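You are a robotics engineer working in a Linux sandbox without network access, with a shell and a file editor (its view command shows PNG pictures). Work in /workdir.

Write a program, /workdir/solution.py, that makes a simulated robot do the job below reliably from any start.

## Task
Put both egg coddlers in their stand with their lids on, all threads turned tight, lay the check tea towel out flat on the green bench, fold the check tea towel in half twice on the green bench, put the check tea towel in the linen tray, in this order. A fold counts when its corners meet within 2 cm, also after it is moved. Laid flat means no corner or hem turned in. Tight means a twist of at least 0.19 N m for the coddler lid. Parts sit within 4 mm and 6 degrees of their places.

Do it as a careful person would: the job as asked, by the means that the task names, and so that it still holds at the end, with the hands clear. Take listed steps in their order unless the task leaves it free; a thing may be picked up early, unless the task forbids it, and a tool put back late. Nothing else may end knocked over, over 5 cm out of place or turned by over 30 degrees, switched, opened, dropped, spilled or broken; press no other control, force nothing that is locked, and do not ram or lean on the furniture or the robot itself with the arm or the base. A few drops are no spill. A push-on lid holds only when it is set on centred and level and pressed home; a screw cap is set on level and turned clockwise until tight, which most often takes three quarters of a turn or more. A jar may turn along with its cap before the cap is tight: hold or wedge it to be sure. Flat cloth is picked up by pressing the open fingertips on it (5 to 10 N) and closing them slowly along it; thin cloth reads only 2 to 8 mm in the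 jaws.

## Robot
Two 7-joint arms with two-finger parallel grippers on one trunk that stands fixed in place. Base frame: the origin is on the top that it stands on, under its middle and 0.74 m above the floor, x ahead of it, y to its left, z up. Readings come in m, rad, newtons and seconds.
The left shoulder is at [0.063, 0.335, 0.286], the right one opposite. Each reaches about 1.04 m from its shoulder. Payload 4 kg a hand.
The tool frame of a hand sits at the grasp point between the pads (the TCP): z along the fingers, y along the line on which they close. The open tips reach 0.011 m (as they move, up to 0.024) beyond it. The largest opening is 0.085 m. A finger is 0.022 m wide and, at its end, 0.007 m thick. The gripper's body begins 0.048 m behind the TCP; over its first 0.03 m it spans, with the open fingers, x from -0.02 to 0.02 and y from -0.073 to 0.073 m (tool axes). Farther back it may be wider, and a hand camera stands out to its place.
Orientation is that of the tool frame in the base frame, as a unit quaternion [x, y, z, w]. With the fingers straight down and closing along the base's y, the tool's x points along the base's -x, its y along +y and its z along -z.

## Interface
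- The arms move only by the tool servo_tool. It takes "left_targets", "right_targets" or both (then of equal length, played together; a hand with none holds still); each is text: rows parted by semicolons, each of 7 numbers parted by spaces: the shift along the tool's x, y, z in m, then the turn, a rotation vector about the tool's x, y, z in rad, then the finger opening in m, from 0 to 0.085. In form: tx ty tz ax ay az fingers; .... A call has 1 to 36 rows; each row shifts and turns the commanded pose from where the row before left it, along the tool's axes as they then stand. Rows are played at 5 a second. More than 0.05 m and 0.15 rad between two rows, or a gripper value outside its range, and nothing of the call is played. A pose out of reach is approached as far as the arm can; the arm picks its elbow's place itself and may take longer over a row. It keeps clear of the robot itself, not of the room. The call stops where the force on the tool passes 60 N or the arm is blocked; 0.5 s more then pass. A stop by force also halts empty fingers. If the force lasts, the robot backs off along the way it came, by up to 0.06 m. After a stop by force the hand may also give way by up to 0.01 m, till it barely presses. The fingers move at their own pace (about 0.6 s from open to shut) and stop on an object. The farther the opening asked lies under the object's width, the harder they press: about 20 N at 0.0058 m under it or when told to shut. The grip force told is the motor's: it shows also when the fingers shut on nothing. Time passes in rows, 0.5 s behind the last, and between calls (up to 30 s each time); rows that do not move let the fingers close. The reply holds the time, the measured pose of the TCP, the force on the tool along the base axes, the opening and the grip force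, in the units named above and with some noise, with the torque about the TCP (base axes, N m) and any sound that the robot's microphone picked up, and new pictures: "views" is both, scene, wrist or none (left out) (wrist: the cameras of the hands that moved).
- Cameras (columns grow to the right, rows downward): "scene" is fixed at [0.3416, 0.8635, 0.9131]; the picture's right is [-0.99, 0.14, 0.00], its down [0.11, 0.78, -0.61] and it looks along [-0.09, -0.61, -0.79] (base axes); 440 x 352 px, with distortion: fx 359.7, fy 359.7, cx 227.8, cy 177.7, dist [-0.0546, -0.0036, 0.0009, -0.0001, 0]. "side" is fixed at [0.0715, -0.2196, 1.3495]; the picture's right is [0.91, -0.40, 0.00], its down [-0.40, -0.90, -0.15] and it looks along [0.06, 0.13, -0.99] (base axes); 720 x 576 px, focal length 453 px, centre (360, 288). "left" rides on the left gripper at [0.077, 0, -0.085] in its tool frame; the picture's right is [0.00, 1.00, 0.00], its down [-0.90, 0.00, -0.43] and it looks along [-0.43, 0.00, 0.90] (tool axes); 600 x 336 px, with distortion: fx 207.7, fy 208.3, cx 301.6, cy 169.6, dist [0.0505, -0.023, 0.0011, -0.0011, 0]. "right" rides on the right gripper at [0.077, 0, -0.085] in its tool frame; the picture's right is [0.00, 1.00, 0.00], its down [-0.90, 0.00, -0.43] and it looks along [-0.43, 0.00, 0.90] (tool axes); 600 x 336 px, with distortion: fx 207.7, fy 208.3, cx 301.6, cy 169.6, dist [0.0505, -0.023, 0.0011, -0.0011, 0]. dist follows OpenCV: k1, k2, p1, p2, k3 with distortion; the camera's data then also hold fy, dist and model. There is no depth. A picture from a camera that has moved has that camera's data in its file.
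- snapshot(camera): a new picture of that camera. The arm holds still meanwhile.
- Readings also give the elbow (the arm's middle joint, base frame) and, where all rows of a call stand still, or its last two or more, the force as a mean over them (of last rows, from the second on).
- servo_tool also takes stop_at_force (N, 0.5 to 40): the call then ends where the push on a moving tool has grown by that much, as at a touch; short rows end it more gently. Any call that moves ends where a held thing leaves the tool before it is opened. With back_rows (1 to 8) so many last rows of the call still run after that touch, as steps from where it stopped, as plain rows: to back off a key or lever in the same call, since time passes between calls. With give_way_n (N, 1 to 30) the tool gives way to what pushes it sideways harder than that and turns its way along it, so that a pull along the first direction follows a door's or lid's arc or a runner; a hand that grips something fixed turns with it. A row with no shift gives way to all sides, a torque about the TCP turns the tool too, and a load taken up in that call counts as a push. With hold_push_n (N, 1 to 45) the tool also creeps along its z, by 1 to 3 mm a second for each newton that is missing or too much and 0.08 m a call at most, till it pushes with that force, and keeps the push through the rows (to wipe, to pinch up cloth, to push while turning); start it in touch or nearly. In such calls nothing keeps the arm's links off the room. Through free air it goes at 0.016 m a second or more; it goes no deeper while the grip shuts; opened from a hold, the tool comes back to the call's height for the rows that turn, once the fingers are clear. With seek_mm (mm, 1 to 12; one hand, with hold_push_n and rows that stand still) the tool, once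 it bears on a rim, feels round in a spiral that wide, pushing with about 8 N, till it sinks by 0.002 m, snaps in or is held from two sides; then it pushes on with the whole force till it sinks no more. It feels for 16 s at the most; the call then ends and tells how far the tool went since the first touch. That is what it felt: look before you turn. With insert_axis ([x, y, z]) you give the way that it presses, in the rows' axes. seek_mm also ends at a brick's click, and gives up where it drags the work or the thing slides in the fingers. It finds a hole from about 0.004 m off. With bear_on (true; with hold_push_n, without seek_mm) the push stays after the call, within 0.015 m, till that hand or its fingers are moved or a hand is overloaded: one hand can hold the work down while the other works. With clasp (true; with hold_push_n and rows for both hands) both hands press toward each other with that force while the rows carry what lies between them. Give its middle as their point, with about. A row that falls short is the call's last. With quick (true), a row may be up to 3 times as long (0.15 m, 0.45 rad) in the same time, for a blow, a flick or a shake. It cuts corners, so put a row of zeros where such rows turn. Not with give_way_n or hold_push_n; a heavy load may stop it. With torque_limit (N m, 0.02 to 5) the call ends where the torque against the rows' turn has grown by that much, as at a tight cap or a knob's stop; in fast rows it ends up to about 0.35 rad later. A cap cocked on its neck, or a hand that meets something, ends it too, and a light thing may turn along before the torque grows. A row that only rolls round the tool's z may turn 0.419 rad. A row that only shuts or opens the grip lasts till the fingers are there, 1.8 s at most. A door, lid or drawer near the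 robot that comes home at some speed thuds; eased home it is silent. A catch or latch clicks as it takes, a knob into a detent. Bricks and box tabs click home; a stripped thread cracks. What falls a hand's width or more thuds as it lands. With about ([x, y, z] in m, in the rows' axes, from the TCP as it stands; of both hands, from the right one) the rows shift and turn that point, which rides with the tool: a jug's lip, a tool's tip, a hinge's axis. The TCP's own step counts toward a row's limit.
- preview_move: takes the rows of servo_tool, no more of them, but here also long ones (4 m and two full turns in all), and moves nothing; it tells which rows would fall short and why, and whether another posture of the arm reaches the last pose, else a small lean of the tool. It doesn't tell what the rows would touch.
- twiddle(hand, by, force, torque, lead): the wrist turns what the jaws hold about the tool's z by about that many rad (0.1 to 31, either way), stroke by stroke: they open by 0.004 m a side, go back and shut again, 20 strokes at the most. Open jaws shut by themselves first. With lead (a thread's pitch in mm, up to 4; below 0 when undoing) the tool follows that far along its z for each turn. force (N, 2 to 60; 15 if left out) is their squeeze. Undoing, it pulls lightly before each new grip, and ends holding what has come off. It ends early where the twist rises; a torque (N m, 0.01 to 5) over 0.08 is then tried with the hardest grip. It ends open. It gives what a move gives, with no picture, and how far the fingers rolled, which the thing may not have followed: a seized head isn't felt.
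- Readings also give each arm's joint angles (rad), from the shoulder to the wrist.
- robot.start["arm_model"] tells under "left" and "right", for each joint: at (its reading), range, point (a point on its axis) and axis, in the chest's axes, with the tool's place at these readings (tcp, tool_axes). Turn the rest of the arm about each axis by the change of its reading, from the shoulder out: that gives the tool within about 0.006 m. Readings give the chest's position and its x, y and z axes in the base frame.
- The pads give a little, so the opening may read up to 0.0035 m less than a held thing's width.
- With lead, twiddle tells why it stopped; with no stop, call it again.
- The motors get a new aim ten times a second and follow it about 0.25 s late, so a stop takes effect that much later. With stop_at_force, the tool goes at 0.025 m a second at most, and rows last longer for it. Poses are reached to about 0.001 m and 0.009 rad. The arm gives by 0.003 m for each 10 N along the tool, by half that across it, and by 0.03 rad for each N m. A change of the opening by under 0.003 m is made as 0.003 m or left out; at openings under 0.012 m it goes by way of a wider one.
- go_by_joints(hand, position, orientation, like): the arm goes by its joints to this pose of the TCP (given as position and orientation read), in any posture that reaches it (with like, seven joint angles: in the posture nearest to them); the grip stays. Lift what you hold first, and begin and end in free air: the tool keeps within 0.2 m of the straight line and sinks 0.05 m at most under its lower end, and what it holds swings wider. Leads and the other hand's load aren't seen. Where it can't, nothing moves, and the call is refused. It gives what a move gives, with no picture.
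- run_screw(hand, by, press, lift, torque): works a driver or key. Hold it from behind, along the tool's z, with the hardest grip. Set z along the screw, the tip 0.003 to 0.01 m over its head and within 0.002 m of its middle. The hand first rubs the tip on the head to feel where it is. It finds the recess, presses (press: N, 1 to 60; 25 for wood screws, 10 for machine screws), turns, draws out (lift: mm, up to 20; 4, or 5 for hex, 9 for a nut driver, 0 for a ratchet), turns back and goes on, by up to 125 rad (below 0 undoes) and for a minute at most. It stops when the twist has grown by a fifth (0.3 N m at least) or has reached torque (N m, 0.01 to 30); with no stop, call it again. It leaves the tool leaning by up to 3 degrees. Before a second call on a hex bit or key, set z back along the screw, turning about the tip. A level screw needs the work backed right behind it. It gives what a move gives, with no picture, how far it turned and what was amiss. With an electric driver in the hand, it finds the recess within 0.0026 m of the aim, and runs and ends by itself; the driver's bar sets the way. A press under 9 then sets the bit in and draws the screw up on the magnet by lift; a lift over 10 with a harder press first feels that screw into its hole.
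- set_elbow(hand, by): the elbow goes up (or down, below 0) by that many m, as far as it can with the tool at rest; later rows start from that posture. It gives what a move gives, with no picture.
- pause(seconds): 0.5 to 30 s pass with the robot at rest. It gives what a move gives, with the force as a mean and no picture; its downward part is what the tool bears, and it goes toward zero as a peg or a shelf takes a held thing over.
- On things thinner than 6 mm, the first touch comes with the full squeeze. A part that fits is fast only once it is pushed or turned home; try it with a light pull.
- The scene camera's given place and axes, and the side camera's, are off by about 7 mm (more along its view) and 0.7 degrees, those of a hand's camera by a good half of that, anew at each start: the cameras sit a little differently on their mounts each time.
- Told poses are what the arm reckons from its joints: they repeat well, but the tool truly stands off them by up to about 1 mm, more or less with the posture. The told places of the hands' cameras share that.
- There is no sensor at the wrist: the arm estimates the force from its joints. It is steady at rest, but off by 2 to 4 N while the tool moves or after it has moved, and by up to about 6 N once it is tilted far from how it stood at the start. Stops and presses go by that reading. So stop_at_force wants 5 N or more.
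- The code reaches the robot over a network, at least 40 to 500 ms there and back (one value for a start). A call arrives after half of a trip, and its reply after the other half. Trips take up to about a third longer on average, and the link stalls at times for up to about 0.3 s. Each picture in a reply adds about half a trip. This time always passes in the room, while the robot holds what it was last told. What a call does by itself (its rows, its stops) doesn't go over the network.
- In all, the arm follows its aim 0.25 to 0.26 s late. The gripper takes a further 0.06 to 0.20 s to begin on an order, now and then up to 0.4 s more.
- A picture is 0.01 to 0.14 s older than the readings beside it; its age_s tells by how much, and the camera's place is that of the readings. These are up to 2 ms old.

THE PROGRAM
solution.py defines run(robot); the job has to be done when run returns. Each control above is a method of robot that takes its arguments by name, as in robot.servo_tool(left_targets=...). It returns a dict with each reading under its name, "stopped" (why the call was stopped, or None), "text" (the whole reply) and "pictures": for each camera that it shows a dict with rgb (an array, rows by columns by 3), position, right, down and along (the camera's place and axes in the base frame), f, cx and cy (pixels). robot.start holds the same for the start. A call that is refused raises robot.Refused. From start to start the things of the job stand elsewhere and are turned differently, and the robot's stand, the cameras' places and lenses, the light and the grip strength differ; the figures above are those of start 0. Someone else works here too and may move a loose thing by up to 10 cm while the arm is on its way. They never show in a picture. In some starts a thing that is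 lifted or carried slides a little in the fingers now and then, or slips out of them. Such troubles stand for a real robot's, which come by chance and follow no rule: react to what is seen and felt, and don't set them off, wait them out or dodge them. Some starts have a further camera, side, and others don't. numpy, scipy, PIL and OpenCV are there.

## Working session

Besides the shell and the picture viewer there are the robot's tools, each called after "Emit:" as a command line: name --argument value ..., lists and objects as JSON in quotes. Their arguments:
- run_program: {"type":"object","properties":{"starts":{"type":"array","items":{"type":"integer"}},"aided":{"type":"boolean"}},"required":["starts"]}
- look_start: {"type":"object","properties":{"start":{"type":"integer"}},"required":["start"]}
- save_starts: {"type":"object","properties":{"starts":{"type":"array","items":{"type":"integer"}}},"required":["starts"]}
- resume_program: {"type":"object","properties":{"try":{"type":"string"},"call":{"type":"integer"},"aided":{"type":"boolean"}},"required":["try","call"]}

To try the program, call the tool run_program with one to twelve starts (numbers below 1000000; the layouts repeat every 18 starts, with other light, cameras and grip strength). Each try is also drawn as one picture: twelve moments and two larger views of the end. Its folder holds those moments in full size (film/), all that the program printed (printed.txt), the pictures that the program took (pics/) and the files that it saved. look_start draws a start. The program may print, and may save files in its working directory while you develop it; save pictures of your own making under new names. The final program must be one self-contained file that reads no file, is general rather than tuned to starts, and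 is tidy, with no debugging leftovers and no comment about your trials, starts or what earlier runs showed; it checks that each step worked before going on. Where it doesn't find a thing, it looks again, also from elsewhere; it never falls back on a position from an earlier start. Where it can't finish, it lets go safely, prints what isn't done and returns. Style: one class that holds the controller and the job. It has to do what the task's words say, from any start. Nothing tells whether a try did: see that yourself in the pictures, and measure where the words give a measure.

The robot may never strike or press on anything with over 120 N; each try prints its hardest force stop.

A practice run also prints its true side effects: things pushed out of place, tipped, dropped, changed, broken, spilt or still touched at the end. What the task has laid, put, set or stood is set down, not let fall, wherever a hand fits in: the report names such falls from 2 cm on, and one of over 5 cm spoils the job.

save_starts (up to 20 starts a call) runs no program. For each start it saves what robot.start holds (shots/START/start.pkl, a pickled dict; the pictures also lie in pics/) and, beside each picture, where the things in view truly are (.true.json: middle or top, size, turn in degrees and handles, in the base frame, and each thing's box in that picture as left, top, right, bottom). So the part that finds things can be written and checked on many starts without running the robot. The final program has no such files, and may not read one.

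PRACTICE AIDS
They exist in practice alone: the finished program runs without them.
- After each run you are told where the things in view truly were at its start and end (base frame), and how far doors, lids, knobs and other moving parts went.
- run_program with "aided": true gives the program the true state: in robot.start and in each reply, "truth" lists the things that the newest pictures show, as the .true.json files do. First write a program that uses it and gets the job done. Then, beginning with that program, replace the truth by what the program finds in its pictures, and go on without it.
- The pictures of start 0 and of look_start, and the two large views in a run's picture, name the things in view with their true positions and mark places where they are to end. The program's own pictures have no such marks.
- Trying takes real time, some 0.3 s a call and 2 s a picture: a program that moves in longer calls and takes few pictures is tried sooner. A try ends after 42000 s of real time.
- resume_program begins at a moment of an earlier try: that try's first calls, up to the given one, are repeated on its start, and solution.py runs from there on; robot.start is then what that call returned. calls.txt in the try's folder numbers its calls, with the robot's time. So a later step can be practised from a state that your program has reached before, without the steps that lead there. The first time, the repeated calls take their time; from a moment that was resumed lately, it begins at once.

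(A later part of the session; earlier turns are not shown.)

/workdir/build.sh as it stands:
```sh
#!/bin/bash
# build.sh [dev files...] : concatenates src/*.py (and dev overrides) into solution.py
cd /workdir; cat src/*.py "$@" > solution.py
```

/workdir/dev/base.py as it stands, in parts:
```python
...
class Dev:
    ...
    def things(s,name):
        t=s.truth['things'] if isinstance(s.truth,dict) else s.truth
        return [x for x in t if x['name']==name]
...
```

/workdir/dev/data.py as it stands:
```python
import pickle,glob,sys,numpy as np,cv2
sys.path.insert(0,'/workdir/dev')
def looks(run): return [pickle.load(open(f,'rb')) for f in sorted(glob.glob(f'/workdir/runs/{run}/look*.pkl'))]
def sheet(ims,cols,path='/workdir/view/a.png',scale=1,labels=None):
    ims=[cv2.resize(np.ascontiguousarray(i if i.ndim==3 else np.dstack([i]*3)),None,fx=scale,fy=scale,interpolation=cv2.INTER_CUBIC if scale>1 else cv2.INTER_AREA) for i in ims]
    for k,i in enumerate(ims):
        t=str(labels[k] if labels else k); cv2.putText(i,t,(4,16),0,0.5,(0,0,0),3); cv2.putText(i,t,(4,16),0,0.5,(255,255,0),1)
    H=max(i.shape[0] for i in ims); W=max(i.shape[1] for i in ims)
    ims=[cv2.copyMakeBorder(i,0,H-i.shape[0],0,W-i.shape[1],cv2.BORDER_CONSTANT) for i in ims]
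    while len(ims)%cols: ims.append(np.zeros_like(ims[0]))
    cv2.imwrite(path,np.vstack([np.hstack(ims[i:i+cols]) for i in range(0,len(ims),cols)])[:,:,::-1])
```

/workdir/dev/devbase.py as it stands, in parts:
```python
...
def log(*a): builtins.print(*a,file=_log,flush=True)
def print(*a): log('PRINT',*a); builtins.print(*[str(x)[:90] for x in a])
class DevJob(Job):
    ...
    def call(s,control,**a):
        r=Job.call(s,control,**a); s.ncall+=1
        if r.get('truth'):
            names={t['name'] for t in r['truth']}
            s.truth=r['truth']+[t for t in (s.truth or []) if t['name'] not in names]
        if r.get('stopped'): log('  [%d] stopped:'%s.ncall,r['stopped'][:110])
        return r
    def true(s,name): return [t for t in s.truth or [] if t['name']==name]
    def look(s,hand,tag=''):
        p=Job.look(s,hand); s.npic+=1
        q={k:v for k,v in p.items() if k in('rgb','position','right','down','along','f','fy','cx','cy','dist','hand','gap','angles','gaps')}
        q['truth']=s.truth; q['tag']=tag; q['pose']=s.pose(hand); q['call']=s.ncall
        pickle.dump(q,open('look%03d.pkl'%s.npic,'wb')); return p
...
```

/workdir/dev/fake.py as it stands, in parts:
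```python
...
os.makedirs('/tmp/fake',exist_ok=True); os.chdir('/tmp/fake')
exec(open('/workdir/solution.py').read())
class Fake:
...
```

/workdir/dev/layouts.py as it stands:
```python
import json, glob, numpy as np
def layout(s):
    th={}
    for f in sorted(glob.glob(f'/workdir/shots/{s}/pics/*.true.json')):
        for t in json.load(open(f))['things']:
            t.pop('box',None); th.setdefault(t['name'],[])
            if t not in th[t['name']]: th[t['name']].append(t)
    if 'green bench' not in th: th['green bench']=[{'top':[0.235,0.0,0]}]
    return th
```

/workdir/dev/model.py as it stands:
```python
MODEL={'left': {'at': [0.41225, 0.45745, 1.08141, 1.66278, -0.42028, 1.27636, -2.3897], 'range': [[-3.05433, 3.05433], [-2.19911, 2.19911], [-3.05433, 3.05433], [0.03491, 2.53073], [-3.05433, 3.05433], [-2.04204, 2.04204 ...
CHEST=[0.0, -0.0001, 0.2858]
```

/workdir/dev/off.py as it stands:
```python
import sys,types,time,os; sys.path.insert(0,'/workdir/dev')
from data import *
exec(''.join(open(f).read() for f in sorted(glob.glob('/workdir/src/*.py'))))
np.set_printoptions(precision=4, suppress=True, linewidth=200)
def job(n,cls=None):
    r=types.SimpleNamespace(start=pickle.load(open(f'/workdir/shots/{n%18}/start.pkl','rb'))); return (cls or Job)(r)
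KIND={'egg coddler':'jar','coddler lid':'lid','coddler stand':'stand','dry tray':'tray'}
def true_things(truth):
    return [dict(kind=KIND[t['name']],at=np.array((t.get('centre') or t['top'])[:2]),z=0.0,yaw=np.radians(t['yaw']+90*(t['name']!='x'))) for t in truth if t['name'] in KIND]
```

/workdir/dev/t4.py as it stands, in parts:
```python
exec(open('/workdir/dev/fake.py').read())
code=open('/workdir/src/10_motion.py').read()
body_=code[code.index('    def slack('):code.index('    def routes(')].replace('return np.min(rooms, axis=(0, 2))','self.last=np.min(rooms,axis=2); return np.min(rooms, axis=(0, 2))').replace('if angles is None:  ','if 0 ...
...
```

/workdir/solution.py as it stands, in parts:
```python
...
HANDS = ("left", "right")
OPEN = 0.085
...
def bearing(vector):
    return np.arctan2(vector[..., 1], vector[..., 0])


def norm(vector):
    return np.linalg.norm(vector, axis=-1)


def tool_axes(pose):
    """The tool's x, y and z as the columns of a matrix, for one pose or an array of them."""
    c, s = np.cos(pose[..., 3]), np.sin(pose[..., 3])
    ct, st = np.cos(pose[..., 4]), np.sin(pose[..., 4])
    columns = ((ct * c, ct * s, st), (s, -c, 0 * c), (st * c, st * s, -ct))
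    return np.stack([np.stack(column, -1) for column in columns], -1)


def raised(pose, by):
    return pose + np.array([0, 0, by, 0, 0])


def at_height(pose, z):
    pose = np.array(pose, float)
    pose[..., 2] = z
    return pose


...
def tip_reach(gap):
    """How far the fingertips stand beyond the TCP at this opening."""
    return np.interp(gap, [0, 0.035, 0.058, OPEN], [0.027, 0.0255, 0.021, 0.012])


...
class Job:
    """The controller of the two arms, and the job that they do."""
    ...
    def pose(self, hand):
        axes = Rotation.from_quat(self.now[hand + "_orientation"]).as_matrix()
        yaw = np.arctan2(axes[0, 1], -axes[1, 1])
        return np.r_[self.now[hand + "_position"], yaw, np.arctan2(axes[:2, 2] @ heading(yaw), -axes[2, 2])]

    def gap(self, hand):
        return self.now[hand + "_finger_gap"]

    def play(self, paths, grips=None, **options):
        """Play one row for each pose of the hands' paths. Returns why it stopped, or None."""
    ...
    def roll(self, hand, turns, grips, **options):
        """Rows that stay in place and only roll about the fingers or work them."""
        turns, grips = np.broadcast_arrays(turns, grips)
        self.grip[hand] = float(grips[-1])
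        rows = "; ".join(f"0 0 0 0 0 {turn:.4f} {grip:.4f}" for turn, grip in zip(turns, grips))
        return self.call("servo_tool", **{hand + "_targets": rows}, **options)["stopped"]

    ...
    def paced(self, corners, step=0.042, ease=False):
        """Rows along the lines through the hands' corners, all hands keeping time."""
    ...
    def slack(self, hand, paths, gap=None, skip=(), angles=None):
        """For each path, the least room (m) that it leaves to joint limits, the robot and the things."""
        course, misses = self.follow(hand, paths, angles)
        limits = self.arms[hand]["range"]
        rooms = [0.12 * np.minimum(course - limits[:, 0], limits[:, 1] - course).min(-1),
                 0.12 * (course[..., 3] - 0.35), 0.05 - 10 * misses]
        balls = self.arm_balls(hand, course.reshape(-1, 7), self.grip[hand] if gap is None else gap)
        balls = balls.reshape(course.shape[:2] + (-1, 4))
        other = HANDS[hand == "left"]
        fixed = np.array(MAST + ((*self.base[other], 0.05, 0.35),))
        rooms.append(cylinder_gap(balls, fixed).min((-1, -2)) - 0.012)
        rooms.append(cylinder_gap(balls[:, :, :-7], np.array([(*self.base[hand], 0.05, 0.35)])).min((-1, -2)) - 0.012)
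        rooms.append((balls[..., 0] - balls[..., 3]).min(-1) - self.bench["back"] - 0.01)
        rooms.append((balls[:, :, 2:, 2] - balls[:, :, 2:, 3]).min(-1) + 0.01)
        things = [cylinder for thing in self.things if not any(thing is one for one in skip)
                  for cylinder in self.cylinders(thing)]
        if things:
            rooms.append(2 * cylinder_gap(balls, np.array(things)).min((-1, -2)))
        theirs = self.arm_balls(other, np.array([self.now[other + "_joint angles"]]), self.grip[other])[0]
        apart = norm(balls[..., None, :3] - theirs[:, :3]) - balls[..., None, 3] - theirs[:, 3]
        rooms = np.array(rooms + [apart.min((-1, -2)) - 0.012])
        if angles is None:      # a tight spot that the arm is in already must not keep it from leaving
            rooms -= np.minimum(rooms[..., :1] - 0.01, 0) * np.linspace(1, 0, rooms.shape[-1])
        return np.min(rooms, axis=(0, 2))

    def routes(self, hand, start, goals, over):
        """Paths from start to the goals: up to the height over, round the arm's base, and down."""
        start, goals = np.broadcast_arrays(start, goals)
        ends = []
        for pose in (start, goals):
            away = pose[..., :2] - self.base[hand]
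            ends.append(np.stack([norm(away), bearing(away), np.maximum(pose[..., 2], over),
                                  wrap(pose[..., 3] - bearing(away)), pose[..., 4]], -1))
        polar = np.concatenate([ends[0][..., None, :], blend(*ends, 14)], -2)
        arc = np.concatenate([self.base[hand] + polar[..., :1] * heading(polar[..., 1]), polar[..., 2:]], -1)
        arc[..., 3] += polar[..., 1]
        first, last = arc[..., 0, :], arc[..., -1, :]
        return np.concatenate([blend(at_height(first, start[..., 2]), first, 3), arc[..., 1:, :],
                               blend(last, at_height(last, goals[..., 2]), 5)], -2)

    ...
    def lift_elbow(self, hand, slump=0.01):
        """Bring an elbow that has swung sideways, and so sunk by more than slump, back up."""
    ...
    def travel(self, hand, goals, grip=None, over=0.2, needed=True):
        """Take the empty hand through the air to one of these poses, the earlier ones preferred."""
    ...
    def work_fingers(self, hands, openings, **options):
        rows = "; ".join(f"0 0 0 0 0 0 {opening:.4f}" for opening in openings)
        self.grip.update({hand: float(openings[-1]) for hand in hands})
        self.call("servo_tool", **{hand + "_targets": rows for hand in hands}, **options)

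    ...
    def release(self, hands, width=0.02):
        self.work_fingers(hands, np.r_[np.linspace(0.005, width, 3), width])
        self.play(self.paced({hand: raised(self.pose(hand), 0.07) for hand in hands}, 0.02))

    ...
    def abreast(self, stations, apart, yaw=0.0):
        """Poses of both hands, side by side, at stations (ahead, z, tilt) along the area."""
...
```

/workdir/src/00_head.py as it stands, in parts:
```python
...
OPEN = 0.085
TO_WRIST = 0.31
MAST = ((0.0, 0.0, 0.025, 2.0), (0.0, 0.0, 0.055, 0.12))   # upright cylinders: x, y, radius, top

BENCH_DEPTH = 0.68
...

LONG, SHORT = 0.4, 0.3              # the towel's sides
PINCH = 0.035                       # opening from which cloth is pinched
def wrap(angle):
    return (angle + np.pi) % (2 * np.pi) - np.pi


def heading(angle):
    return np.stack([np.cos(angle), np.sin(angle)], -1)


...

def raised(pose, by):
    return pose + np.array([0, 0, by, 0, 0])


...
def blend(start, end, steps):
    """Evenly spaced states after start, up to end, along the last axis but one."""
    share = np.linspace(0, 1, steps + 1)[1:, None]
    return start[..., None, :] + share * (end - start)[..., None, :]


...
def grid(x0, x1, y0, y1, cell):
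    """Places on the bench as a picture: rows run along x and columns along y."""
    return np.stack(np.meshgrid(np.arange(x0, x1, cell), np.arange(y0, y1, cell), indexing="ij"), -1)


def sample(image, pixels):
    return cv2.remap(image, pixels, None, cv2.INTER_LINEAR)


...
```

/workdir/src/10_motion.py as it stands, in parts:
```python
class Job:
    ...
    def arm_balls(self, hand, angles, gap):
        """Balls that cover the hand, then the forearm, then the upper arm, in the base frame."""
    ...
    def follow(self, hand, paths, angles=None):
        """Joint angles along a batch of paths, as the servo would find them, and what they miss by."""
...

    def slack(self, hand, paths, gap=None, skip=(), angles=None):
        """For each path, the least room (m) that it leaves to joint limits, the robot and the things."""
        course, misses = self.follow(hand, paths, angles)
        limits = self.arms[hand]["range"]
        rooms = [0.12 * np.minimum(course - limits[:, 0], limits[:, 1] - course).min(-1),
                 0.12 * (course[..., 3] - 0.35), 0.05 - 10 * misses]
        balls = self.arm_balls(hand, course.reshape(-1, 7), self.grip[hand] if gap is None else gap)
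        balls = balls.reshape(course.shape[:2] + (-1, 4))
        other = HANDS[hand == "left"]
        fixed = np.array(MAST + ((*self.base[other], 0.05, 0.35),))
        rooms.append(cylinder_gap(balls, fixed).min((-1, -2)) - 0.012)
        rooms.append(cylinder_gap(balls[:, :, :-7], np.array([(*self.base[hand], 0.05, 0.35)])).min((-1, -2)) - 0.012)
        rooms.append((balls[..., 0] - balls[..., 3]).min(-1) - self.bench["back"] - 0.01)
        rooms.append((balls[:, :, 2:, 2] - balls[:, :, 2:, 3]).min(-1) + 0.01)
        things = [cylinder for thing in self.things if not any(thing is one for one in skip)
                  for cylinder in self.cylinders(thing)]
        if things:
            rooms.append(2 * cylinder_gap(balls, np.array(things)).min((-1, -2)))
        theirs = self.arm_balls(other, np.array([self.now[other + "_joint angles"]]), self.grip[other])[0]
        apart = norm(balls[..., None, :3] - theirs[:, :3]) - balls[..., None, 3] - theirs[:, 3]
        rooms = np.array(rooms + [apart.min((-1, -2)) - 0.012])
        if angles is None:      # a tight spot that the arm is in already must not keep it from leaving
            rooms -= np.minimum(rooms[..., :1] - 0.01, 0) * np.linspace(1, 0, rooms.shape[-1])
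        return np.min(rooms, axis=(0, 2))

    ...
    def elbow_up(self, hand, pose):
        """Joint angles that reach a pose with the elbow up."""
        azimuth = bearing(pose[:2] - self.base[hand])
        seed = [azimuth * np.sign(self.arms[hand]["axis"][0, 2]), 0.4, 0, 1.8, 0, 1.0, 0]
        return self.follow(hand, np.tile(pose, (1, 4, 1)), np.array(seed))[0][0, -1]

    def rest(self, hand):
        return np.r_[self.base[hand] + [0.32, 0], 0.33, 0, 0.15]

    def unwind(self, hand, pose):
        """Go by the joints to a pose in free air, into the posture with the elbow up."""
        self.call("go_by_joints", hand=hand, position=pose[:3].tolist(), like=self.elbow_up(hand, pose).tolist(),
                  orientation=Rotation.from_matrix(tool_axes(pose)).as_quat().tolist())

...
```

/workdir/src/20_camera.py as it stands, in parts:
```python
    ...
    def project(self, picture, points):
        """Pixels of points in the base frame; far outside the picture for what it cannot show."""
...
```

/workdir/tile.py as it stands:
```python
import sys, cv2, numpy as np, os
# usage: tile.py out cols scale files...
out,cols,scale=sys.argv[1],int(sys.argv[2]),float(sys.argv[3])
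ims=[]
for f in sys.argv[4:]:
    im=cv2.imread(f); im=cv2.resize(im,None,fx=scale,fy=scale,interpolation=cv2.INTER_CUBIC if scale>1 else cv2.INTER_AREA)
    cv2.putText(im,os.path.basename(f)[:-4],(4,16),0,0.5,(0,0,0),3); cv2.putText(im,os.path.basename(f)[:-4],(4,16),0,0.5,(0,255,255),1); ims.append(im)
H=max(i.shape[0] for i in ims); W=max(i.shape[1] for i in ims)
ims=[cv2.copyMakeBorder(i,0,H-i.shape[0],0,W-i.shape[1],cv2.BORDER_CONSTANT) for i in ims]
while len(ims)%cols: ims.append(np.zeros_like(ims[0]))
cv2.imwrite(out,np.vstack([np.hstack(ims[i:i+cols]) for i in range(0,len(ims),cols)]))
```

```bash
cd /workdir && cat > dev/xc.py <<'E'

import random
class Common(DevJob):
    def __init__(s,robot):
        robot.start.setdefault('arm_model',MODEL); robot.start.setdefault('chest position',CHEST)
        DevJob.__init__(s,robot)
        for h in HANDS: s.grip[h]=0.0 if s.gap(h)<0.012 else min(s.gap(h),OPEN)
    def towel(s): return s.true('check tea towel')[0]
    def corners(s): return np.array(s.towel()['own_corners'])
    def scene(s,tag):
        r=s.call('snapshot',camera='scene'); s.nsc=getattr(s,'nsc',0)+1
        cv2.imwrite('sc%02d_%s.png'%(s.nsc,tag),r['pictures']['scene']['rgb'][:,:,::-1])
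        t=s.towel(); c=s.corners()
        log('[%d] %.0fs'%(s.ncall,s.now['time_s']),tag,str(np.round(1000*c).astype(int).tolist()).replace(', ',','),'sides',np.int32(1000*norm(c-np.roll(c,-1,0))),'open',t.get('lies_open'),'top',t.get('top_z'),'gaps',s.gap('left'),s.gap('right'))
    def know(s):
        s.scene('start'); b=s.true('green bench')[0]['top']; s.bench=dict(back=b[0]-.34,front=b[0]+.34,right=b[1]-.59,left=b[1]+.59)
        K={'egg coddler':'jar','coddler lid':'lid','coddler stand':'stand','dry tray':'tray'}
        s.things=[dict(kind=K[t['name']],at=np.array((t.get('centre') or t['top'])[:2]),z=0.0,yaw=np.radians(t['yaw']+90)) for t in s.truth if t['name'] in K]
    def together(s,ways,step=0.03,**o):
        stopped=s.play(s.paced(ways,step,ease=True),**o)
        if stopped:
            log('  TROUBLE',s.gap('left'),s.gap('right'))
            s.play(s.paced({h:np.atleast_2d(w)[-1:] for h,w in ways.items()},step,ease=True))
E
cat > dev/x5.py <<'E'

class Experiment(Common):
    def side_by_side(s,stations,apart):
        return {h:np.array([(x,s.y0+k*apart/2,z,-k*yaw,tilt) for x,z,yaw,tilt in stations]) for h,k in zip(HANDS,(1,-1))}
    def lay(s,apart,L,yaw_end,tag):
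        F=s.bench['front']; yaw=0.785 if apart>0.3 else 0.45
        s.together(s.side_by_side([(F-0.1,0.3,yaw,0.1),(F+0.07,L+0.06,yaw,0.5)],apart),0.04); s.scene(tag+'_hang')
        end=F-0.015-L+0.035; r=min(np.hypot(end-0.06,0.33-apart/2-k*s.y0) for k in (1,-1))
        tilt=-np.arcsin(np.clip((0.27-r)/0.28,0,0.5))*(1 if yaw_end<1 else -1)
        s.together(s.side_by_side([(F+0.045,0.1,yaw,0.2),(F-0.02,0.075,yaw,0.1),(end+0.05,0.06,yaw_end,tilt),(end,0.034,yaw_end,tilt)],apart)); s.scene(tag+'_down')
        s.release(HANDS,0.035); s.view(tag+'_laid')
    def view(s,tag):
        s.together({h:np.array([at_height(s.pose(h),0.15),np.r_[s.bench['front']-0.2,s.y0+k*0.2,0.27,-k*0.5,0.2]]) for h,k in zip(HANDS,(1,-1))},0.042)
        s.work_fingers(HANDS,[OPEN]*3)
        for h in HANDS: s.lift_elbow(h,0.05); s.look(h,tag)
        s.scene(tag)
    def two(s,i,j,d,w):
        c=s.corners()[:,:2]; mid=c.mean(0)
        u=c[i]-c[j]
        if abs(u[1])<abs(u[0]):      # side hem: turn so that the body ends on the far side
            left=(i,j)[int((u[0]>0)!=(c[[i,j],1].mean()>mid[1]))]
        else: left=i if u[1]>0 else j
        idx={'left':left,'right':i+j-left}; poses={}
        u=c[idx['left']]-c[idx['right']]; u/=norm(u); n=np.array([u[1],-u[0]]); n*=np.sign(n@(mid-c[i]))
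        for h,k in zip(HANDS,(1,-1)):
            inward=(n-k*u)/2**.5; poses[h]=np.r_[c[idx[h]]+d*inward,tip_reach(w),bearing(inward),0]
        for h in sorted(HANDS,key=lambda h:-poses[h][0]):
            s.travel(h,raised(poses[h],0.06),grip=w,over=0.14); poses[h][3]=s.pose(h)[3]
        s.play(s.paced({h:raised(p,0.007) for h,p in poses.items()},0.02))
        s.work_fingers(HANDS,[w]*4,hold_push_n=7)
        rows={}
        for h,k in zip(HANDS,(1,-1)):
            sh=tool_axes(s.pose(h)).T@np.r_[-k*u*w*0.35/8,0]
            rows[h+'_targets']='; '.join(['%.5f %.5f 0 0 0 0 %.4f'%(sh[0],sh[1],g) for g in np.linspace(w,0,9)[1:]]+['0 0 0 0 0 0 0']*3); s.grip[h]=0.0
        s.call('servo_tool',**rows,hold_push_n=7)
        apart=norm(s.pose('left')[:2]-s.pose('right')[:2])
        log('  pinch',idx,d,w,s.gap('left'),s.gap('right'),'apart %.3f'%apart)
        if min(s.gap(h) for h in HANDS)<0.001: s.release(HANDS,w); s.view('missed'); return None
        s.together({h:raised(s.pose(h),0.06) for h in HANDS})
        return apart
    def main(s):
        s.know(); s.y0=-0.02
        apart=norm(s.pose('left')[:2]-s.pose('right')[:2])
        s.lay(apart,0.4,0.45,'first')
        V=[(0.035,0.035,0.785),(0.035,0.035,0.785),(0.035,0.035,1.57),(0.028,0.026,0.785),(0.028,0.026,1.57),(0.042,0.045,1.57)]
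        for k,(d,w,yaw) in enumerate(V):
            c=s.corners()[:,:2]
            i,j=max(((1,2),(3,0)),key=lambda ij:c[list(ij),0].mean()+0.2*c[list(ij),1].mean())
            apart=s.two(i,j,d,w)
            if apart: s.lay(min(apart,0.4-1.41*d-0.7*w)-0.003,0.3,yaw,'v%d'%k)
E
./build.sh dev/devbase.py dev/model.py dev/xc.py dev/x5.py && python3 -c "import ast;ast.parse(open('solution.py').read())"
```

```text
(no output)
```

Emit:
resume_program --try "012_start87" --call 44 --aided true

```text
start 87: the program ran to its end; ended at 207 s after 40 calls; force stops 0; side effects: none; picture: runs/013_start87/film.png
truly, at the start (base frame, m): coddler stand middle [0.201, 0.205, 0.01], turned -16.0 degrees; egg coddler middle [0.208, 0.376, 0.029], turned -99.0 degrees; egg coddler middle [0.284, 0.479, 0.029], turned -91.0 degrees; coddler lid middle [0.332, 0.342, 0.018], turned -147.0 degrees; coddler lid middle [0.381, 0.459, 0.018], turned 8.0 degrees; check tea towel middle [0.324, -0.034, 0.02], its own corners [[0.315, 0.077, 0.012], [0.246, 0.032, 0.001], [0.254, -0.006, 0.001], [0.437, -0.108, 0.001]], 23% lying open; green bench top [0.235, 0.0, 0.0], turned 90.0 degrees; dry tray top [0.287, -0.413, 0.006], turned 97.0 degrees
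truly, at the end (base frame, m): coddler stand middle [0.201, 0.205, 0.01], turned -16.0 degrees; egg coddler middle [0.208, 0.376, 0.029], turned -99.0 degrees; egg coddler middle [0.284, 0.479, 0.029], turned -91.0 degrees; coddler lid middle [0.332, 0.342, 0.018], turned -147.0 degrees; coddler lid middle [0.381, 0.459, 0.018], turned 8.0 degrees; check tea towel middle [0.336, -0.028, 0.003], its own corners [[0.515, 0.128, 0.007], [0.537, -0.18, 0.001], [0.246, -0.096, 0.021], [0.245, 0.126, 0.006]], 78% lying open; green bench top [0.235, 0.0, 0.0], turned 90.0 degrees; dry tray top [0.287, -0.413, 0.006], turned 97.0 degrees; linen tray middle [0.287, -0.413, 0.015], turned 97.0 degrees
FAILED ~~~~~~~^^^^^^^^^^^^^^^^^^^^^^^^^^^^^^^^^^^^^^^^^^
  File "solution.py", line 366, in travel
    raise RuntimeError(f"the {hand} hand finds no free way")
RuntimeError: the right hand finds no free way
```

```bash
cd /workdir && cut -c1-200 runs/013_start87/log.txt | grep -v '^  File\|^    \|Traceback'; python3 tile.py view/a.png 4 1 runs/013_start87/sc*.png
```

```text
[1] 128s start [[234,44,49],[305,-240,73],[333,-163,427],[284,69,414]] sides [293 363 237 369] open 0.16 top 0.44 gaps 0.002 0.002
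[3] 132s first_hang [[583,74,42],[682,-202,68],[704,-116,458],[668,102,423]] sides [294 399 223 391] open 0.15 top 0.462 gaps 0.002 0.002
[6] 142s first_down [[539,114,1],[533,-202,1],[235,-106,13],[202,112,5]] sides [316 313 220 337] open 0.83 top 0.028 gaps 0.002 0.002
[13] 150s first_laid [[539,114,1],[533,-202,1],[236,-108,20],[210,114,3]] sides [316 312 224 329] open 0.85 top 0.026 gaps 0.0853 0.0853
  pinch {'left': 0, 'right': 3} 0.035 0.035 0.0025 0.0 apart 0.258
[25] 174s missed [[528,120,8],[536,-190,1],[241,-98,18],[228,121,11]] sides [310 309 219 300] open 0.81 top 0.027 gaps 0.0853 0.0853
  pinch {'left': 0, 'right': 3} 0.035 0.035 0.0032 0.0 apart 0.228
[37] 199s missed [[515,128,7],[537,-180,1],[246,-96,21],[245,126,6]] sides [308 303 222 270] open 0.78 top 0.027 gaps 0.0853 0.0853
RuntimeError: the right hand finds no free way
```

View /workdir/view/a.png

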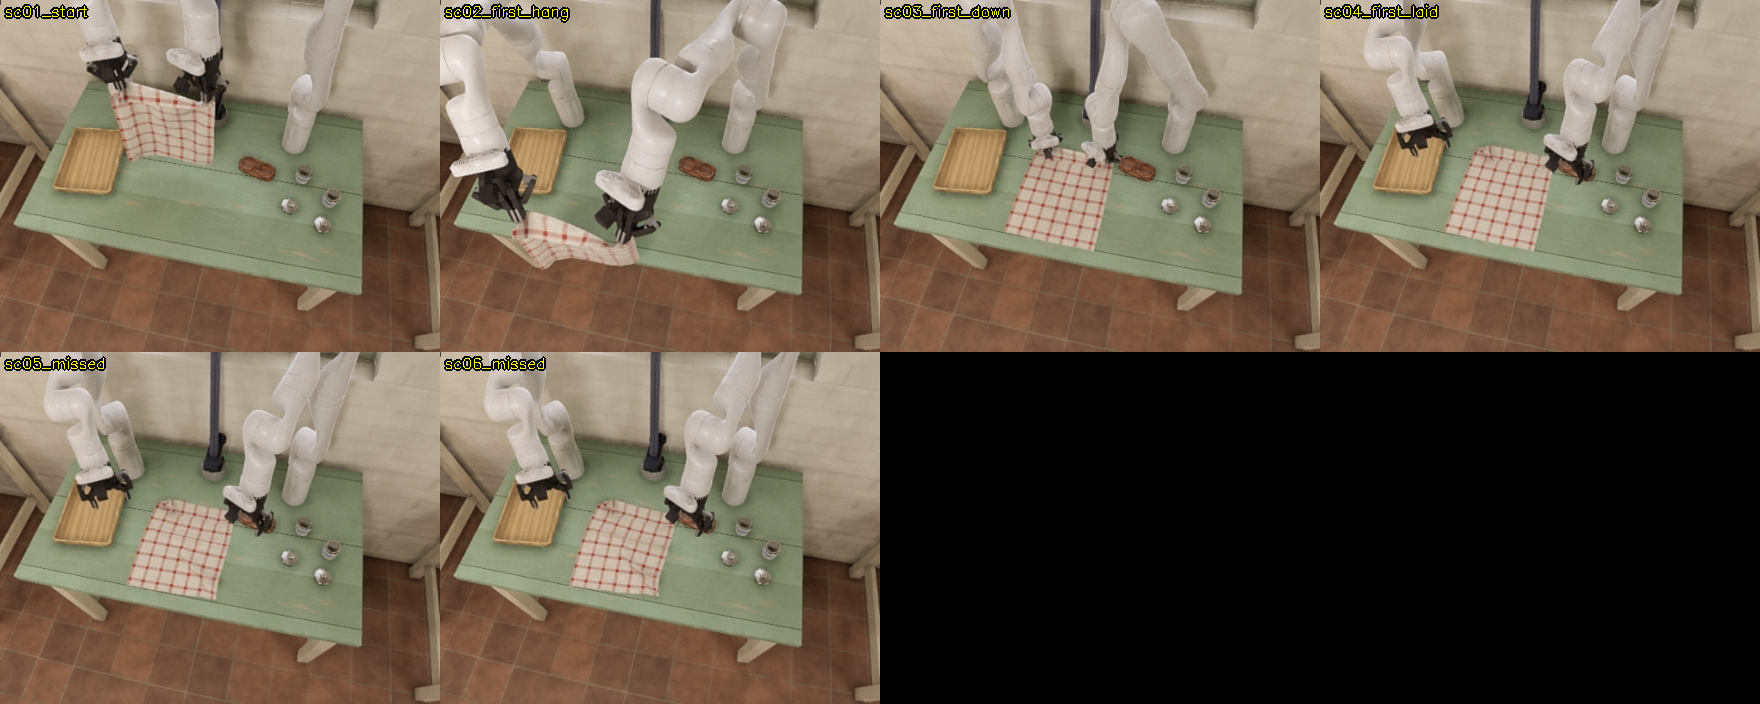

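```bash
cd /workdir && python3 - <<'E'
exec(open('dev/off.py').read())
ims=[];lab=[]; j=job(15)
for l in looks('013_start87')[:4]:
    t=[t for t in l['truth'] if 'towel' in t['name']][0]; c=np.array(t['own_corners'])
    P=grid(0.12,0.6,-0.26,0.2,0.001)
    px=j.project(l,np.dstack([P,np.full(P.shape[:2],0.002)])); im=sample(l['rgb'],px).copy()
    for k,p in enumerate(c):
        u=np.int32((p[:2]-P[0,0])/0.001)[::-1]
        cv2.circle(im,tuple(map(int,u)),5,(0,0,255),1)
    ims.append(im); lab.append(l['tag']+l['hand'])
sheet(ims,4,labels=lab)
E
```

```text
(no output)
```

View /workdir/view/a.png

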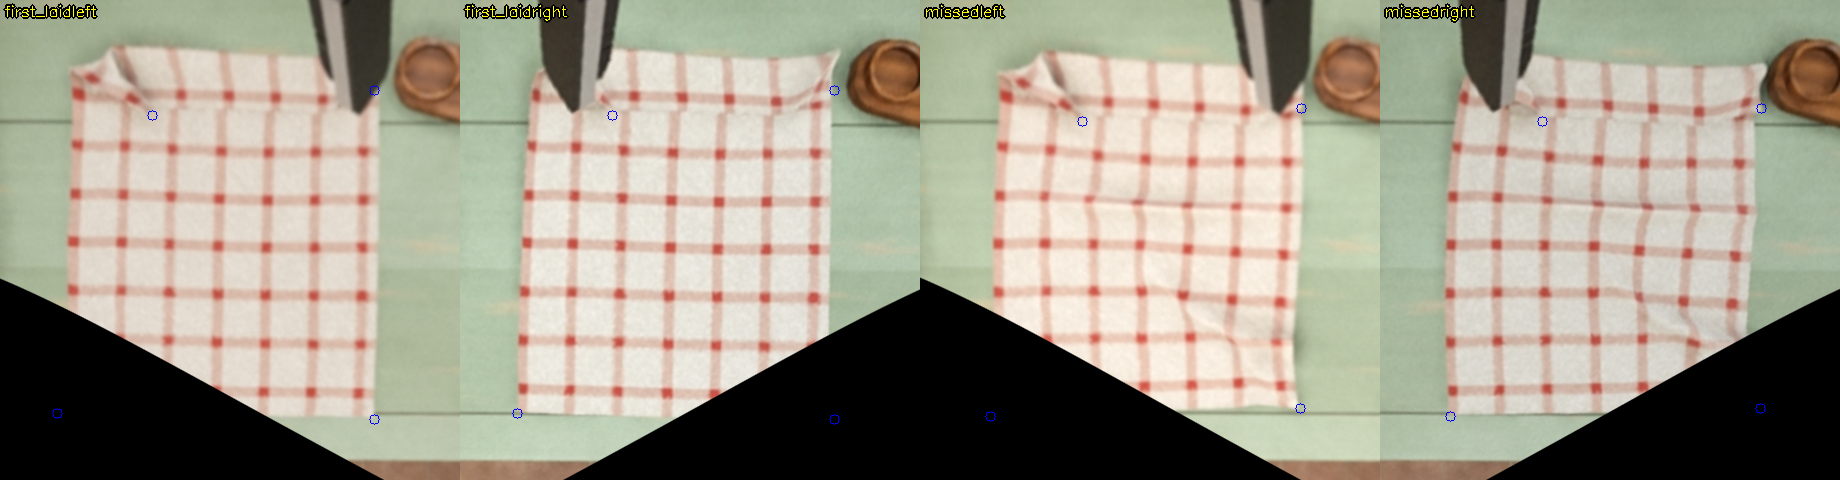

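```bash
cd /workdir
sed -n 1,75p src/30_coddlers.py
```

```text
    # ------------------------------------------------------------------ the coddlers

    @staticmethod
    def cylinders(thing):
        """Upright cylinders that cover a thing."""
        at, kind = thing["at"], thing["kind"]
        if kind == "stand":
            return [(*(at + side * WELL * heading(thing["yaw"])), 0.038, 0.02) for side in (-1, 0, 1)]
        if kind == "tray":
            along, across = heading(thing["yaw"]), heading(thing["yaw"] + np.pi / 2)
            return [(*(at + a * along + b * across), 0.05, 0.03)
                    for a in np.linspace(-0.095, 0.095, 5) for b in np.linspace(-0.065, 0.065, 4)]
        z = thing["z"]
        return [(*at, radius, z + top) for radius, top in BULK[kind]]

    @staticmethod
    def grips(kind, at, z, tilt):
        """Poses all round in which the pads meet a jar's belly or a lid's knob."""
        yaw = np.linspace(-np.pi, np.pi, 24, endpoint=False)
        width, tips = GRIPS[kind]
        pad = tip_reach(width) - 0.009
        height = z + tips + 0.009 * np.cos(tilt) + 0.011 * abs(np.sin(tilt))
        poses = np.c_[np.tile([*at, height], (len(yaw), 1)), yaw, np.full(len(yaw), tilt)]
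        poses[:, :3] -= pad * tool_axes(poses)[..., 2]
        return poses

    def plan_carry(self, thing, to, z, onto=()):
        """The route to a grip on a thing that also lets the hand set it down at to, on height z."""
        kind, skip = thing["kind"], (thing, *onto)
        for tilt in (0, -0.3, 0.35, -0.45, 0.5, -0.6, 0.65, 0.8):
            takes, puts = self.grips(kind, thing["at"], thing["z"], tilt), self.grips(kind, to, z, tilt)
            there = self.routes("left", self.pose("left"), takes, 0.17)
            room = self.slack("left", there, GRIPS[kind][0] + 0.028, (thing,))
            room -= 0.002 * abs(there[:, -1, 3] - there[:, 0, 3]) * (room > 0.02)
            for best in np.argsort(-room)[:4]:
                if room[best] > 0.004:
                    angles = self.follow("left", there[best:best + 1])[0][0, -1]
                    onward = self.routes("left", there[best, -1], puts, 0.17)
                    if self.slack("left", onward, GRIPS[kind][0] + 0.012, skip, angles).max() > 0.004:
                        return there[best]
        return None

    def take(self, thing, plan, centred=False):
        """Grip a thing after a look at it from close above. plan() gives the route to the grip."""
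        width = GRIPS[thing["kind"]][0]
        path, expected = self.planned("left", plan), thing["at"]
        if path is None:
            raise RuntimeError(f"no grip on the {thing['kind']} is in reach")
        grip = path[-1].copy()
        self.go("left", np.vstack([path[:-5], raised(grip, 0.07)]), grip=OPEN)
        self.locate(dict(thing) if centred else thing, self.look("left"))
        grip[:2] += thing["at"] - expected
        self.go("left", raised(grip, 0.035), grip=width + 0.026)
        if self.move("left", grip, step=0.015, stop_at_force=14):
            raise RuntimeError(f"the hand met something beside the {thing['kind']}")
        self.shut_on(thing)
        self.taken = thing, grip

    def holds(self, thing):
        return abs(self.gap("left") - GRIPS[thing["kind"]][0]) < 0.004

    def shut_on(self, thing):
        for _ in range(3):
            self.fingers("left", 0)
            if self.holds(thing):
                return
            self.note("gap off")
        raise RuntimeError(f"the grip on the {thing['kind']} failed")

    def bear(self, way, **options):
        """Move with a thing in the hand, which has to stay there."""
        stopped = self.move("left", way, **options)
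        if not self.holds(self.taken[0]):
            raise RuntimeError(f"the {self.taken[0]['kind']} slipped out of the fingers")
        return stopped
```

```bash
cd /workdir && python3 - <<'E'
s=open('src/10_motion.py').read()
s=s.replace('''    def slack(self, hand, paths, gap=None, skip=(), angles=None):
        """For each path, the least room (m) that it leaves to joint limits, the robot and the things."""''','''    def slack(self, hand, paths, gap=None, skip=(), angles=None, beside=None):
        """For each path, the least room (m) that it leaves to joint limits, the robot and the things.

        beside holds the joint angles of the other arm along the paths, if that moves too.
        """''')
s=s.replace('''        theirs = self.arm_balls(other, np.array([self.now[other + "_joint angles"]]), self.grip[other])[0]
        apart = norm(balls[..., None, :3] - theirs[:, :3]) - balls[..., None, 3] - theirs[:, 3]
''','''        if beside is None:
            theirs = self.arm_balls(other, np.array([self.now[other + "_joint angles"]]), self.grip[other])[0]
        else:
            theirs = self.arm_balls(other, beside.reshape(-1, 7), gap).reshape(course.shape[:2] + (1, -1, 4))
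        apart = norm(balls[..., None, :3] - theirs[..., :3]) - balls[..., None, 3] - theirs[..., 3]
''')
open('src/10_motion.py','w').write(s)
s=open('src/00_head.py').read()
s=s.replace("LONG, SHORT = 0.4, 0.3              #","LONG, SHORT = 0.42, 0.315           #").replace("TO_WRIST = 0.31\n","TO_WRIST = 0.31\nSHOULDER = 0.286\n")
s=s.replace("def raised(pose, by):","def leftward(vector):\n    return vector[..., ::-1] * [-1, 1]\n\n\ndef raised(pose, by):")
open('src/00_head.py','w').write(s)
E
cp src/40_towel.py dev/old40.txt
cat > src/40_towel.py <<'E'
    # ------------------------------------------------------------------ handling cloth

    def lean(self, hand, paths):
        """The paths, tilted as little as it takes to keep the wrist within easy reach."""
        tilts = np.linspace(-0.6, 0.6, 25)
        back = TO_WRIST * np.sin(tilts)[:, None] * heading(paths[..., 3:4])
        out = norm(paths[..., None, :2] - back - self.base[hand])
        reach = np.hypot(out, paths[..., 2:3] + TO_WRIST * np.cos(tilts) - SHOULDER)
        strain = np.maximum(0.25 - out, 0) + np.maximum(reach - 0.7, 0) + 0.08 * abs(tilts)
        paths[..., 4] = ndimage.uniform_filter1d(tilts[np.argmin(strain, -1)], 3, mode="nearest")
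        return paths

    def plan_pair(self, places, closings, stations, splay=None):
        """Paths on which the hands carry two pinches (left, right) through stations, or None.

        A station is (x, y, z, turn, apart) of the middle between the hands; at turn 0 they are abreast.
        On the way to the first one the hands swivel till each faces splay toward the other.
        """
        line = places[0] - places[1]
        first = np.r_[np.mean(places, 0), tip_reach(PINCH), wrap(bearing(line) - np.pi / 2), norm(line)]
        corners = np.vstack([first, raised(first, 0.06), stations])
        states = np.vstack([first, blend(corners[:-1], corners[1:], 4).reshape(-1, 5)])
        share = np.clip(np.arange(len(states)) / 4 - 1, 0, 1)
        paths, courses = {}, {}
        for hand, side, closing, flips in zip(HANDS, (1, -1), closings, ((0, 0, 1, 1), (0, 1, 0, 1))):
            swivel = wrap(closing + np.pi * (np.array(flips) + 0.5) - first[3])[:, None]
            if splay is not None:
                swivel = swivel + share * (wrap(2 * (-side * splay - swivel)) / 2)
            path = np.zeros((4, len(states), 5))
            path[..., :2] = states[:, :2] + side * states[:, 4:] / 2 * heading(states[:, 3] + np.pi / 2)
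            path[..., 2], path[..., 3] = states[:, 2], states[:, 3] + swivel
            paths[hand] = self.lean(hand, path)
            courses[hand] = self.follow(hand, path, np.array([self.elbow_up(hand, way[0]) for way in path]))[0]
        room = np.min([self.slack(hand, paths[hand], 0.02, angles=courses[hand][:, 0], beside=courses[other])
                       for hand, other in (HANDS, HANDS[::-1])], axis=0)
        twist = sum(abs(course[..., 6]).max(1) for course in courses.values())
        best = np.argmax(np.minimum(room, 0.015) - 0.001 * twist * (room > 0.008))
        self.note("room %s twist %s" % (room, twist))
        return {hand: paths[hand][best] for hand in HANDS} if room[best] > 0 else None

    def together(self, ways, step=0.035, **options):
        """Move the hands through their poses in step with each other, starting and ending gently."""
        return self.play(self.paced(ways, step, ease=True), **options)

    def work_fingers(self, hands, openings, shifts=None, **options):
        """Rows that work the fingers, and shift each tool by a given amount in all."""
        targets = {}
        for hand in hands:
            shift = np.zeros(3) if shifts is None else tool_axes(self.pose(hand)).T @ shifts[hand]
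            shares = -np.diff(openings, prepend=openings[0]) / max(np.ptp(openings), 1e-6)
            targets[hand + "_targets"] = "; ".join("%.5f %.5f %.5f 0 0 0 %.4f" % (*share * shift, opening)
                                                   for share, opening in zip(shares, openings))
            self.grip[hand] = float(openings[-1])
        self.call("servo_tool", **targets, **options)

    def pinch(self, poses, width=PINCH, push=7, thick=0.003, shifts=None):
        """Press the open tips on the cloth and close them slowly along it. True if all hands have it."""
        for hand in sorted(poses, key=lambda hand: norm(poses[hand][:2] - self.base[hand])):
            self.travel(hand, raised(poses[hand], 0.06), grip=width, over=0.14)
            self.lift_elbow(hand, 0.03)
        self.play(self.paced({hand: raised(pose, thick + 0.004) for hand, pose in poses.items()}, 0.02))
        self.work_fingers(poses, np.r_[[width] * 4, np.linspace(width, 0, 9)[1:], 0, 0], shifts, hold_push_n=push)
        return all(self.gap(hand) > 0.001 for hand in poses)

    def release(self, hands, width=PINCH):
        self.work_fingers(hands, np.r_[np.linspace(0.005, width, 3), width])
        self.play(self.paced({hand: raised(self.pose(hand), 0.09) for hand in hands}, 0.02))

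    def over_edge(self, length, apart, end):
        """Stations that let cloth of this length hang, then draw it in over the bench's front edge."""
        front, y = self.bench["front"], self.lane
        return np.array([(x, y, z, 0, apart) for x, z in (
            (front - 0.15, min(length + 0.05, 0.45)), (front + 0.06, min(length + 0.05, 0.28)), (front + 0.045, 0.1),
            (front - 0.02, 0.075), (end + 0.03, 0.055), (end, 0.047), (end, 0.033))])
E
cat > dev/x6.py <<'E'

class Experiment(Common):
    def note(s,tag,hand=None): log('   ',tag)
    def view(s,tag):
        s.together({h:np.array([at_height(s.pose(h),0.16),np.r_[s.bench['front']-0.16,s.lane+k*0.17,0.27,s.pose(h)[3]+wrap(-k*0.3-s.pose(h)[3]),0.2]]) for h,k in zip(HANDS,(1,-1))},0.042)
        s.work_fingers(HANDS,[OPEN]*3)
        for h in HANDS: s.lift_elbow(h,0.05); s.look(h,tag)
        s.scene(tag)
    def back(s):
        for h in sorted(HANDS,key=lambda h:norm(s.pose(h)[:2]-s.base[h])):
            k=1 if h=='left' else -1
            s.travel(h,np.r_[s.bench['front']-0.18,s.lane+k*0.2,0.25,-k*0.3,0.2],grip=OPEN)
    def op(s,tag,places,closings,stations,splay=None,opening=PINCH,draw=0.0,**k):
        paths=s.plan_pair(places,closings,stations,splay)
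        u=places[0]-places[1]; u=np.r_[u/norm(u),0]
        ok=s.pinch({h:p[0] for h,p in paths.items()},shifts={'left':-draw*u,'right':draw*u},**k)
        log('  pinch',tag,k,s.gap('left'),s.gap('right'),[s.pose(h) for h in HANDS])
        if ok:
            for h,d in zip(HANDS,(-draw*u,draw*u)):
                paths[h][:5,:3]+=d; paths[h][5:9,:3]+=d*np.linspace(1,0,5)[1:,None]
            s.together({h:p[1:13] for h,p in paths.items()}); s.scene(tag+'_hang')
            s.together({h:p[13:] for h,p in paths.items()}); s.scene(tag+'_down')
        s.release(HANDS,opening); s.back()
        for h in HANDS: s.look(h,tag)
        s.scene(tag); return ok
    def corner_pair(s,l,r,n,d):
        u=(l-r)/norm(l-r); inward=np.array([n-u,n+u])/2**.5
        return np.array([l,r])+d*inward,bearing(inward)+np.pi/2
    def turn_round(s):
        F=s.bench['front']; c=s.corners()[:,:2]; idx=sorted(np.argsort(-c[:,0])[:2],key=lambda i:-c[i,1]); l,r=c[idx]; H=norm(l-r)
        y=s.lane; x=F-0.18
        s.op('side',*s.corner_pair(l,r,leftward((l-r)/H),0.035),[(x,y-0.05,0.42,0.8,0.24),(x,y-0.12,0.36,1.57,0.24),(x,y+0.05,0.12,1.57,0.24),(x,y+0.11,0.05,1.57,0.24),(x,y+0.11,0.033,1.57,0.24)],draw=0.012)
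        r,l=s.corners()[idx,:2]; L=LONG+SHORT-H
        s.op('flat',*s.corner_pair(l,r,-leftward((l-r)/norm(l-r)),0.035),s.over_edge(L,H-0.075,F-0.015-L+0.035),splay=0.6,draw=0.008)
    def fold(s,tag,ends,L,**k):
        ends=np.array(sorted(ends,key=lambda p:-p[1]-0.5*p[0])); u=ends[0]-ends[1]; H=norm(u); u/=H
        return s.op(tag,ends+0.022*np.array([-u,u]),[bearing(u)+np.pi/2]*2,s.over_edge(L,H-0.046,s.bench['front']-0.03-L),opening=0.02,**k)
    def folds(s):
        c=s.corners()[:,:2]; p,q=(c[1]+c[2])/2,(c[0]+c[3])/2
        s.fold('fold1',[p,q],0.21)
    def fold2(s,**k):
        c=s.corners()[:,:2]; p,q=sorted([(c[1]+c[2])/2,(c[0]+c[3])/2],key=lambda p:-p[1]); n=leftward((p-q)/norm(p-q)); m=(p+q)/2
        return s.fold('fold2',[m,m+0.205*n],0.16,thick=0.006,**k)
    def main(s):
        s.know(); s.lane=-0.04
        s.turn_round(); s.folds(); s.fold2() or s.fold2(push=10,width=0.045)
E
./build.sh dev/devbase.py dev/model.py dev/xc.py dev/x6.py && cat > dev/t6.py <<'E'
exec(open('/workdir/dev/fake.py').read())
f=Fake(15); j=Experiment(f); f.job=j
C=[np.array([[.539,.114,0],[.533,-.202,0],[.115,-.2,0],[.12,.114,0]])]
j.scene=lambda t:None; j.look=lambda *a:None; j.corners=lambda:C[0]
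op=j.op
def op2(tag,*a,**k):
    r=op(tag,*a,**k); print(tag,f.t)
    if tag=='side': C[0]=np.array([[.25,.095,0],[.54,.095,0],[.5,-.2,0],[.25,-.2,0]])
    if tag=='flat': C[0]=np.array([[.14,-.2,0],[.14,.115,0],[.56,.115,0],[.56,-.2,0]])
    if tag=='fold1': C[0]=np.array([[.54,-.2,0],[.54,.115,0],[.54,.115,0],[.54,-.2,0]])
    return r
j.op=op2
for h in HANDS: j.unwind(h,j.rest(h))
j.main()
E
python3 dev/t6.py; cat /tmp/fake/log.txt
```

```text
side 70.4
    room [-0.043 -0.043 -0.031  0.011] twist [3.9331 6.0636 2.1244 4.2549]
  pinch side {} 0.002 0.002 [array([ 0.5136,  0.0777,  0.0325, -2.3752,  0.    ]), array([ 0.509 , -0.1648,  0.0325,  2.3372, -0.    ])]
PRINT side 70.4
    room [-0.0112 -0.016   0.0055 -0.016 ] twist [5.7723 4.0069 4.2775 2.512 ]Traceback (most recent call last):
  File "/workdir/dev/t6.py", line 14, in <module>
    j.main()
    ~~~~~~^^
  File "<string>", line 1163, in main
  File "<string>", line 1151, in turn_round
  File "/workdir/dev/t6.py", line 7, in op2
    r=op(tag,*a,**k); print(tag,f.t)
  File "<string>", line 1133, in op
  File "<string>", line 1027, in pinch
  File "<string>", line 377, in travel
RuntimeError: the right hand finds no free way
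```

```bash
cd /workdir && cat >> dev/fake.py <<'E'
import inspect,re,textwrap
_src=open('/workdir/solution.py').read(); _a=_src.index('    def slack('); _b=_src.index('    def routes(')
NAMES=['joint','elbow','miss','fixed','own','wall','bench','things','other']; WHY=[]
def _why(hand,rooms,course):
    names=NAMES if len(rooms)==9 else NAMES[:7]+NAMES[8:]
    out=[]
    for i in range(rooms.shape[1]):
        k,t=np.unravel_index(np.argmin(rooms[:,i]),rooms[:,i].shape); out.append('%s@%d/%d %.3f'%(names[k],t,rooms.shape[2],rooms[k,i,t])+(str(course[i,t].round(1)) if k==0 else ''))
    WHY.append((hand,out))
exec(textwrap.dedent(_src[_a:_b]).replace('    return np.min(rooms, axis=(0, 2))','    _why(hand,rooms,course); return np.min(rooms, axis=(0, 2))')); Job.slack=slack
E
sed -i 's/^j.main()/try: j.main()\nexcept Exception as e: print(e)\nfor w in WHY: builtins.print(w)/' dev/t6.py; python3 dev/t6.py
```

```text
side 70.4
the right hand finds no free way
('left', ['fixed@17/25 -0.043', 'fixed@17/25 -0.043', 'other@12/25 -0.031', 'other@11/25 0.017'])
('right', ['other@12/25 -0.031', 'joint@12/25 0.011[-0.2  0.8 -1.5  1.1  0.8  1.8  3. ]', 'other@12/25 -0.031', 'joint@12/25 0.011[-0.2  0.8 -1.5  1.1  0.8  1.8  3. ]'])
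('right', ['miss@3/22 0.050'])
('left', ['other@21/22 0.044'])
('left', ['other@20/22 0.001'])
('right', ['joint@14/22 -0.147[-0.1  1.5 -2.5  1.9  1.3  2.5  4.3]'])
('right', ['other@2/22 0.009'])
('left', ['fixed@32/33 -0.011', 'fixed@32/33 -0.011', 'joint@32/33 0.015[ 0.9  0.5 -0.3  2.4  0.6  0.2 -1.1]', 'joint@32/33 0.015[ 0.9  0.5 -0.3  2.4  0.6  0.2 -1.1]'])
('right', ['joint@12/33 0.005[-0.1  1.  -1.3  0.8  1.   1.8  3. ]', 'fixed@3/33 -0.016', 'joint@12/33 0.005[-0.1  1.  -1.3  0.8  1.   1.8  3. ]', 'fixed@3/33 -0.016'])
('right', ['other@12/22 -0.008'])
('right', ['other@12/22 -0.011'])
```

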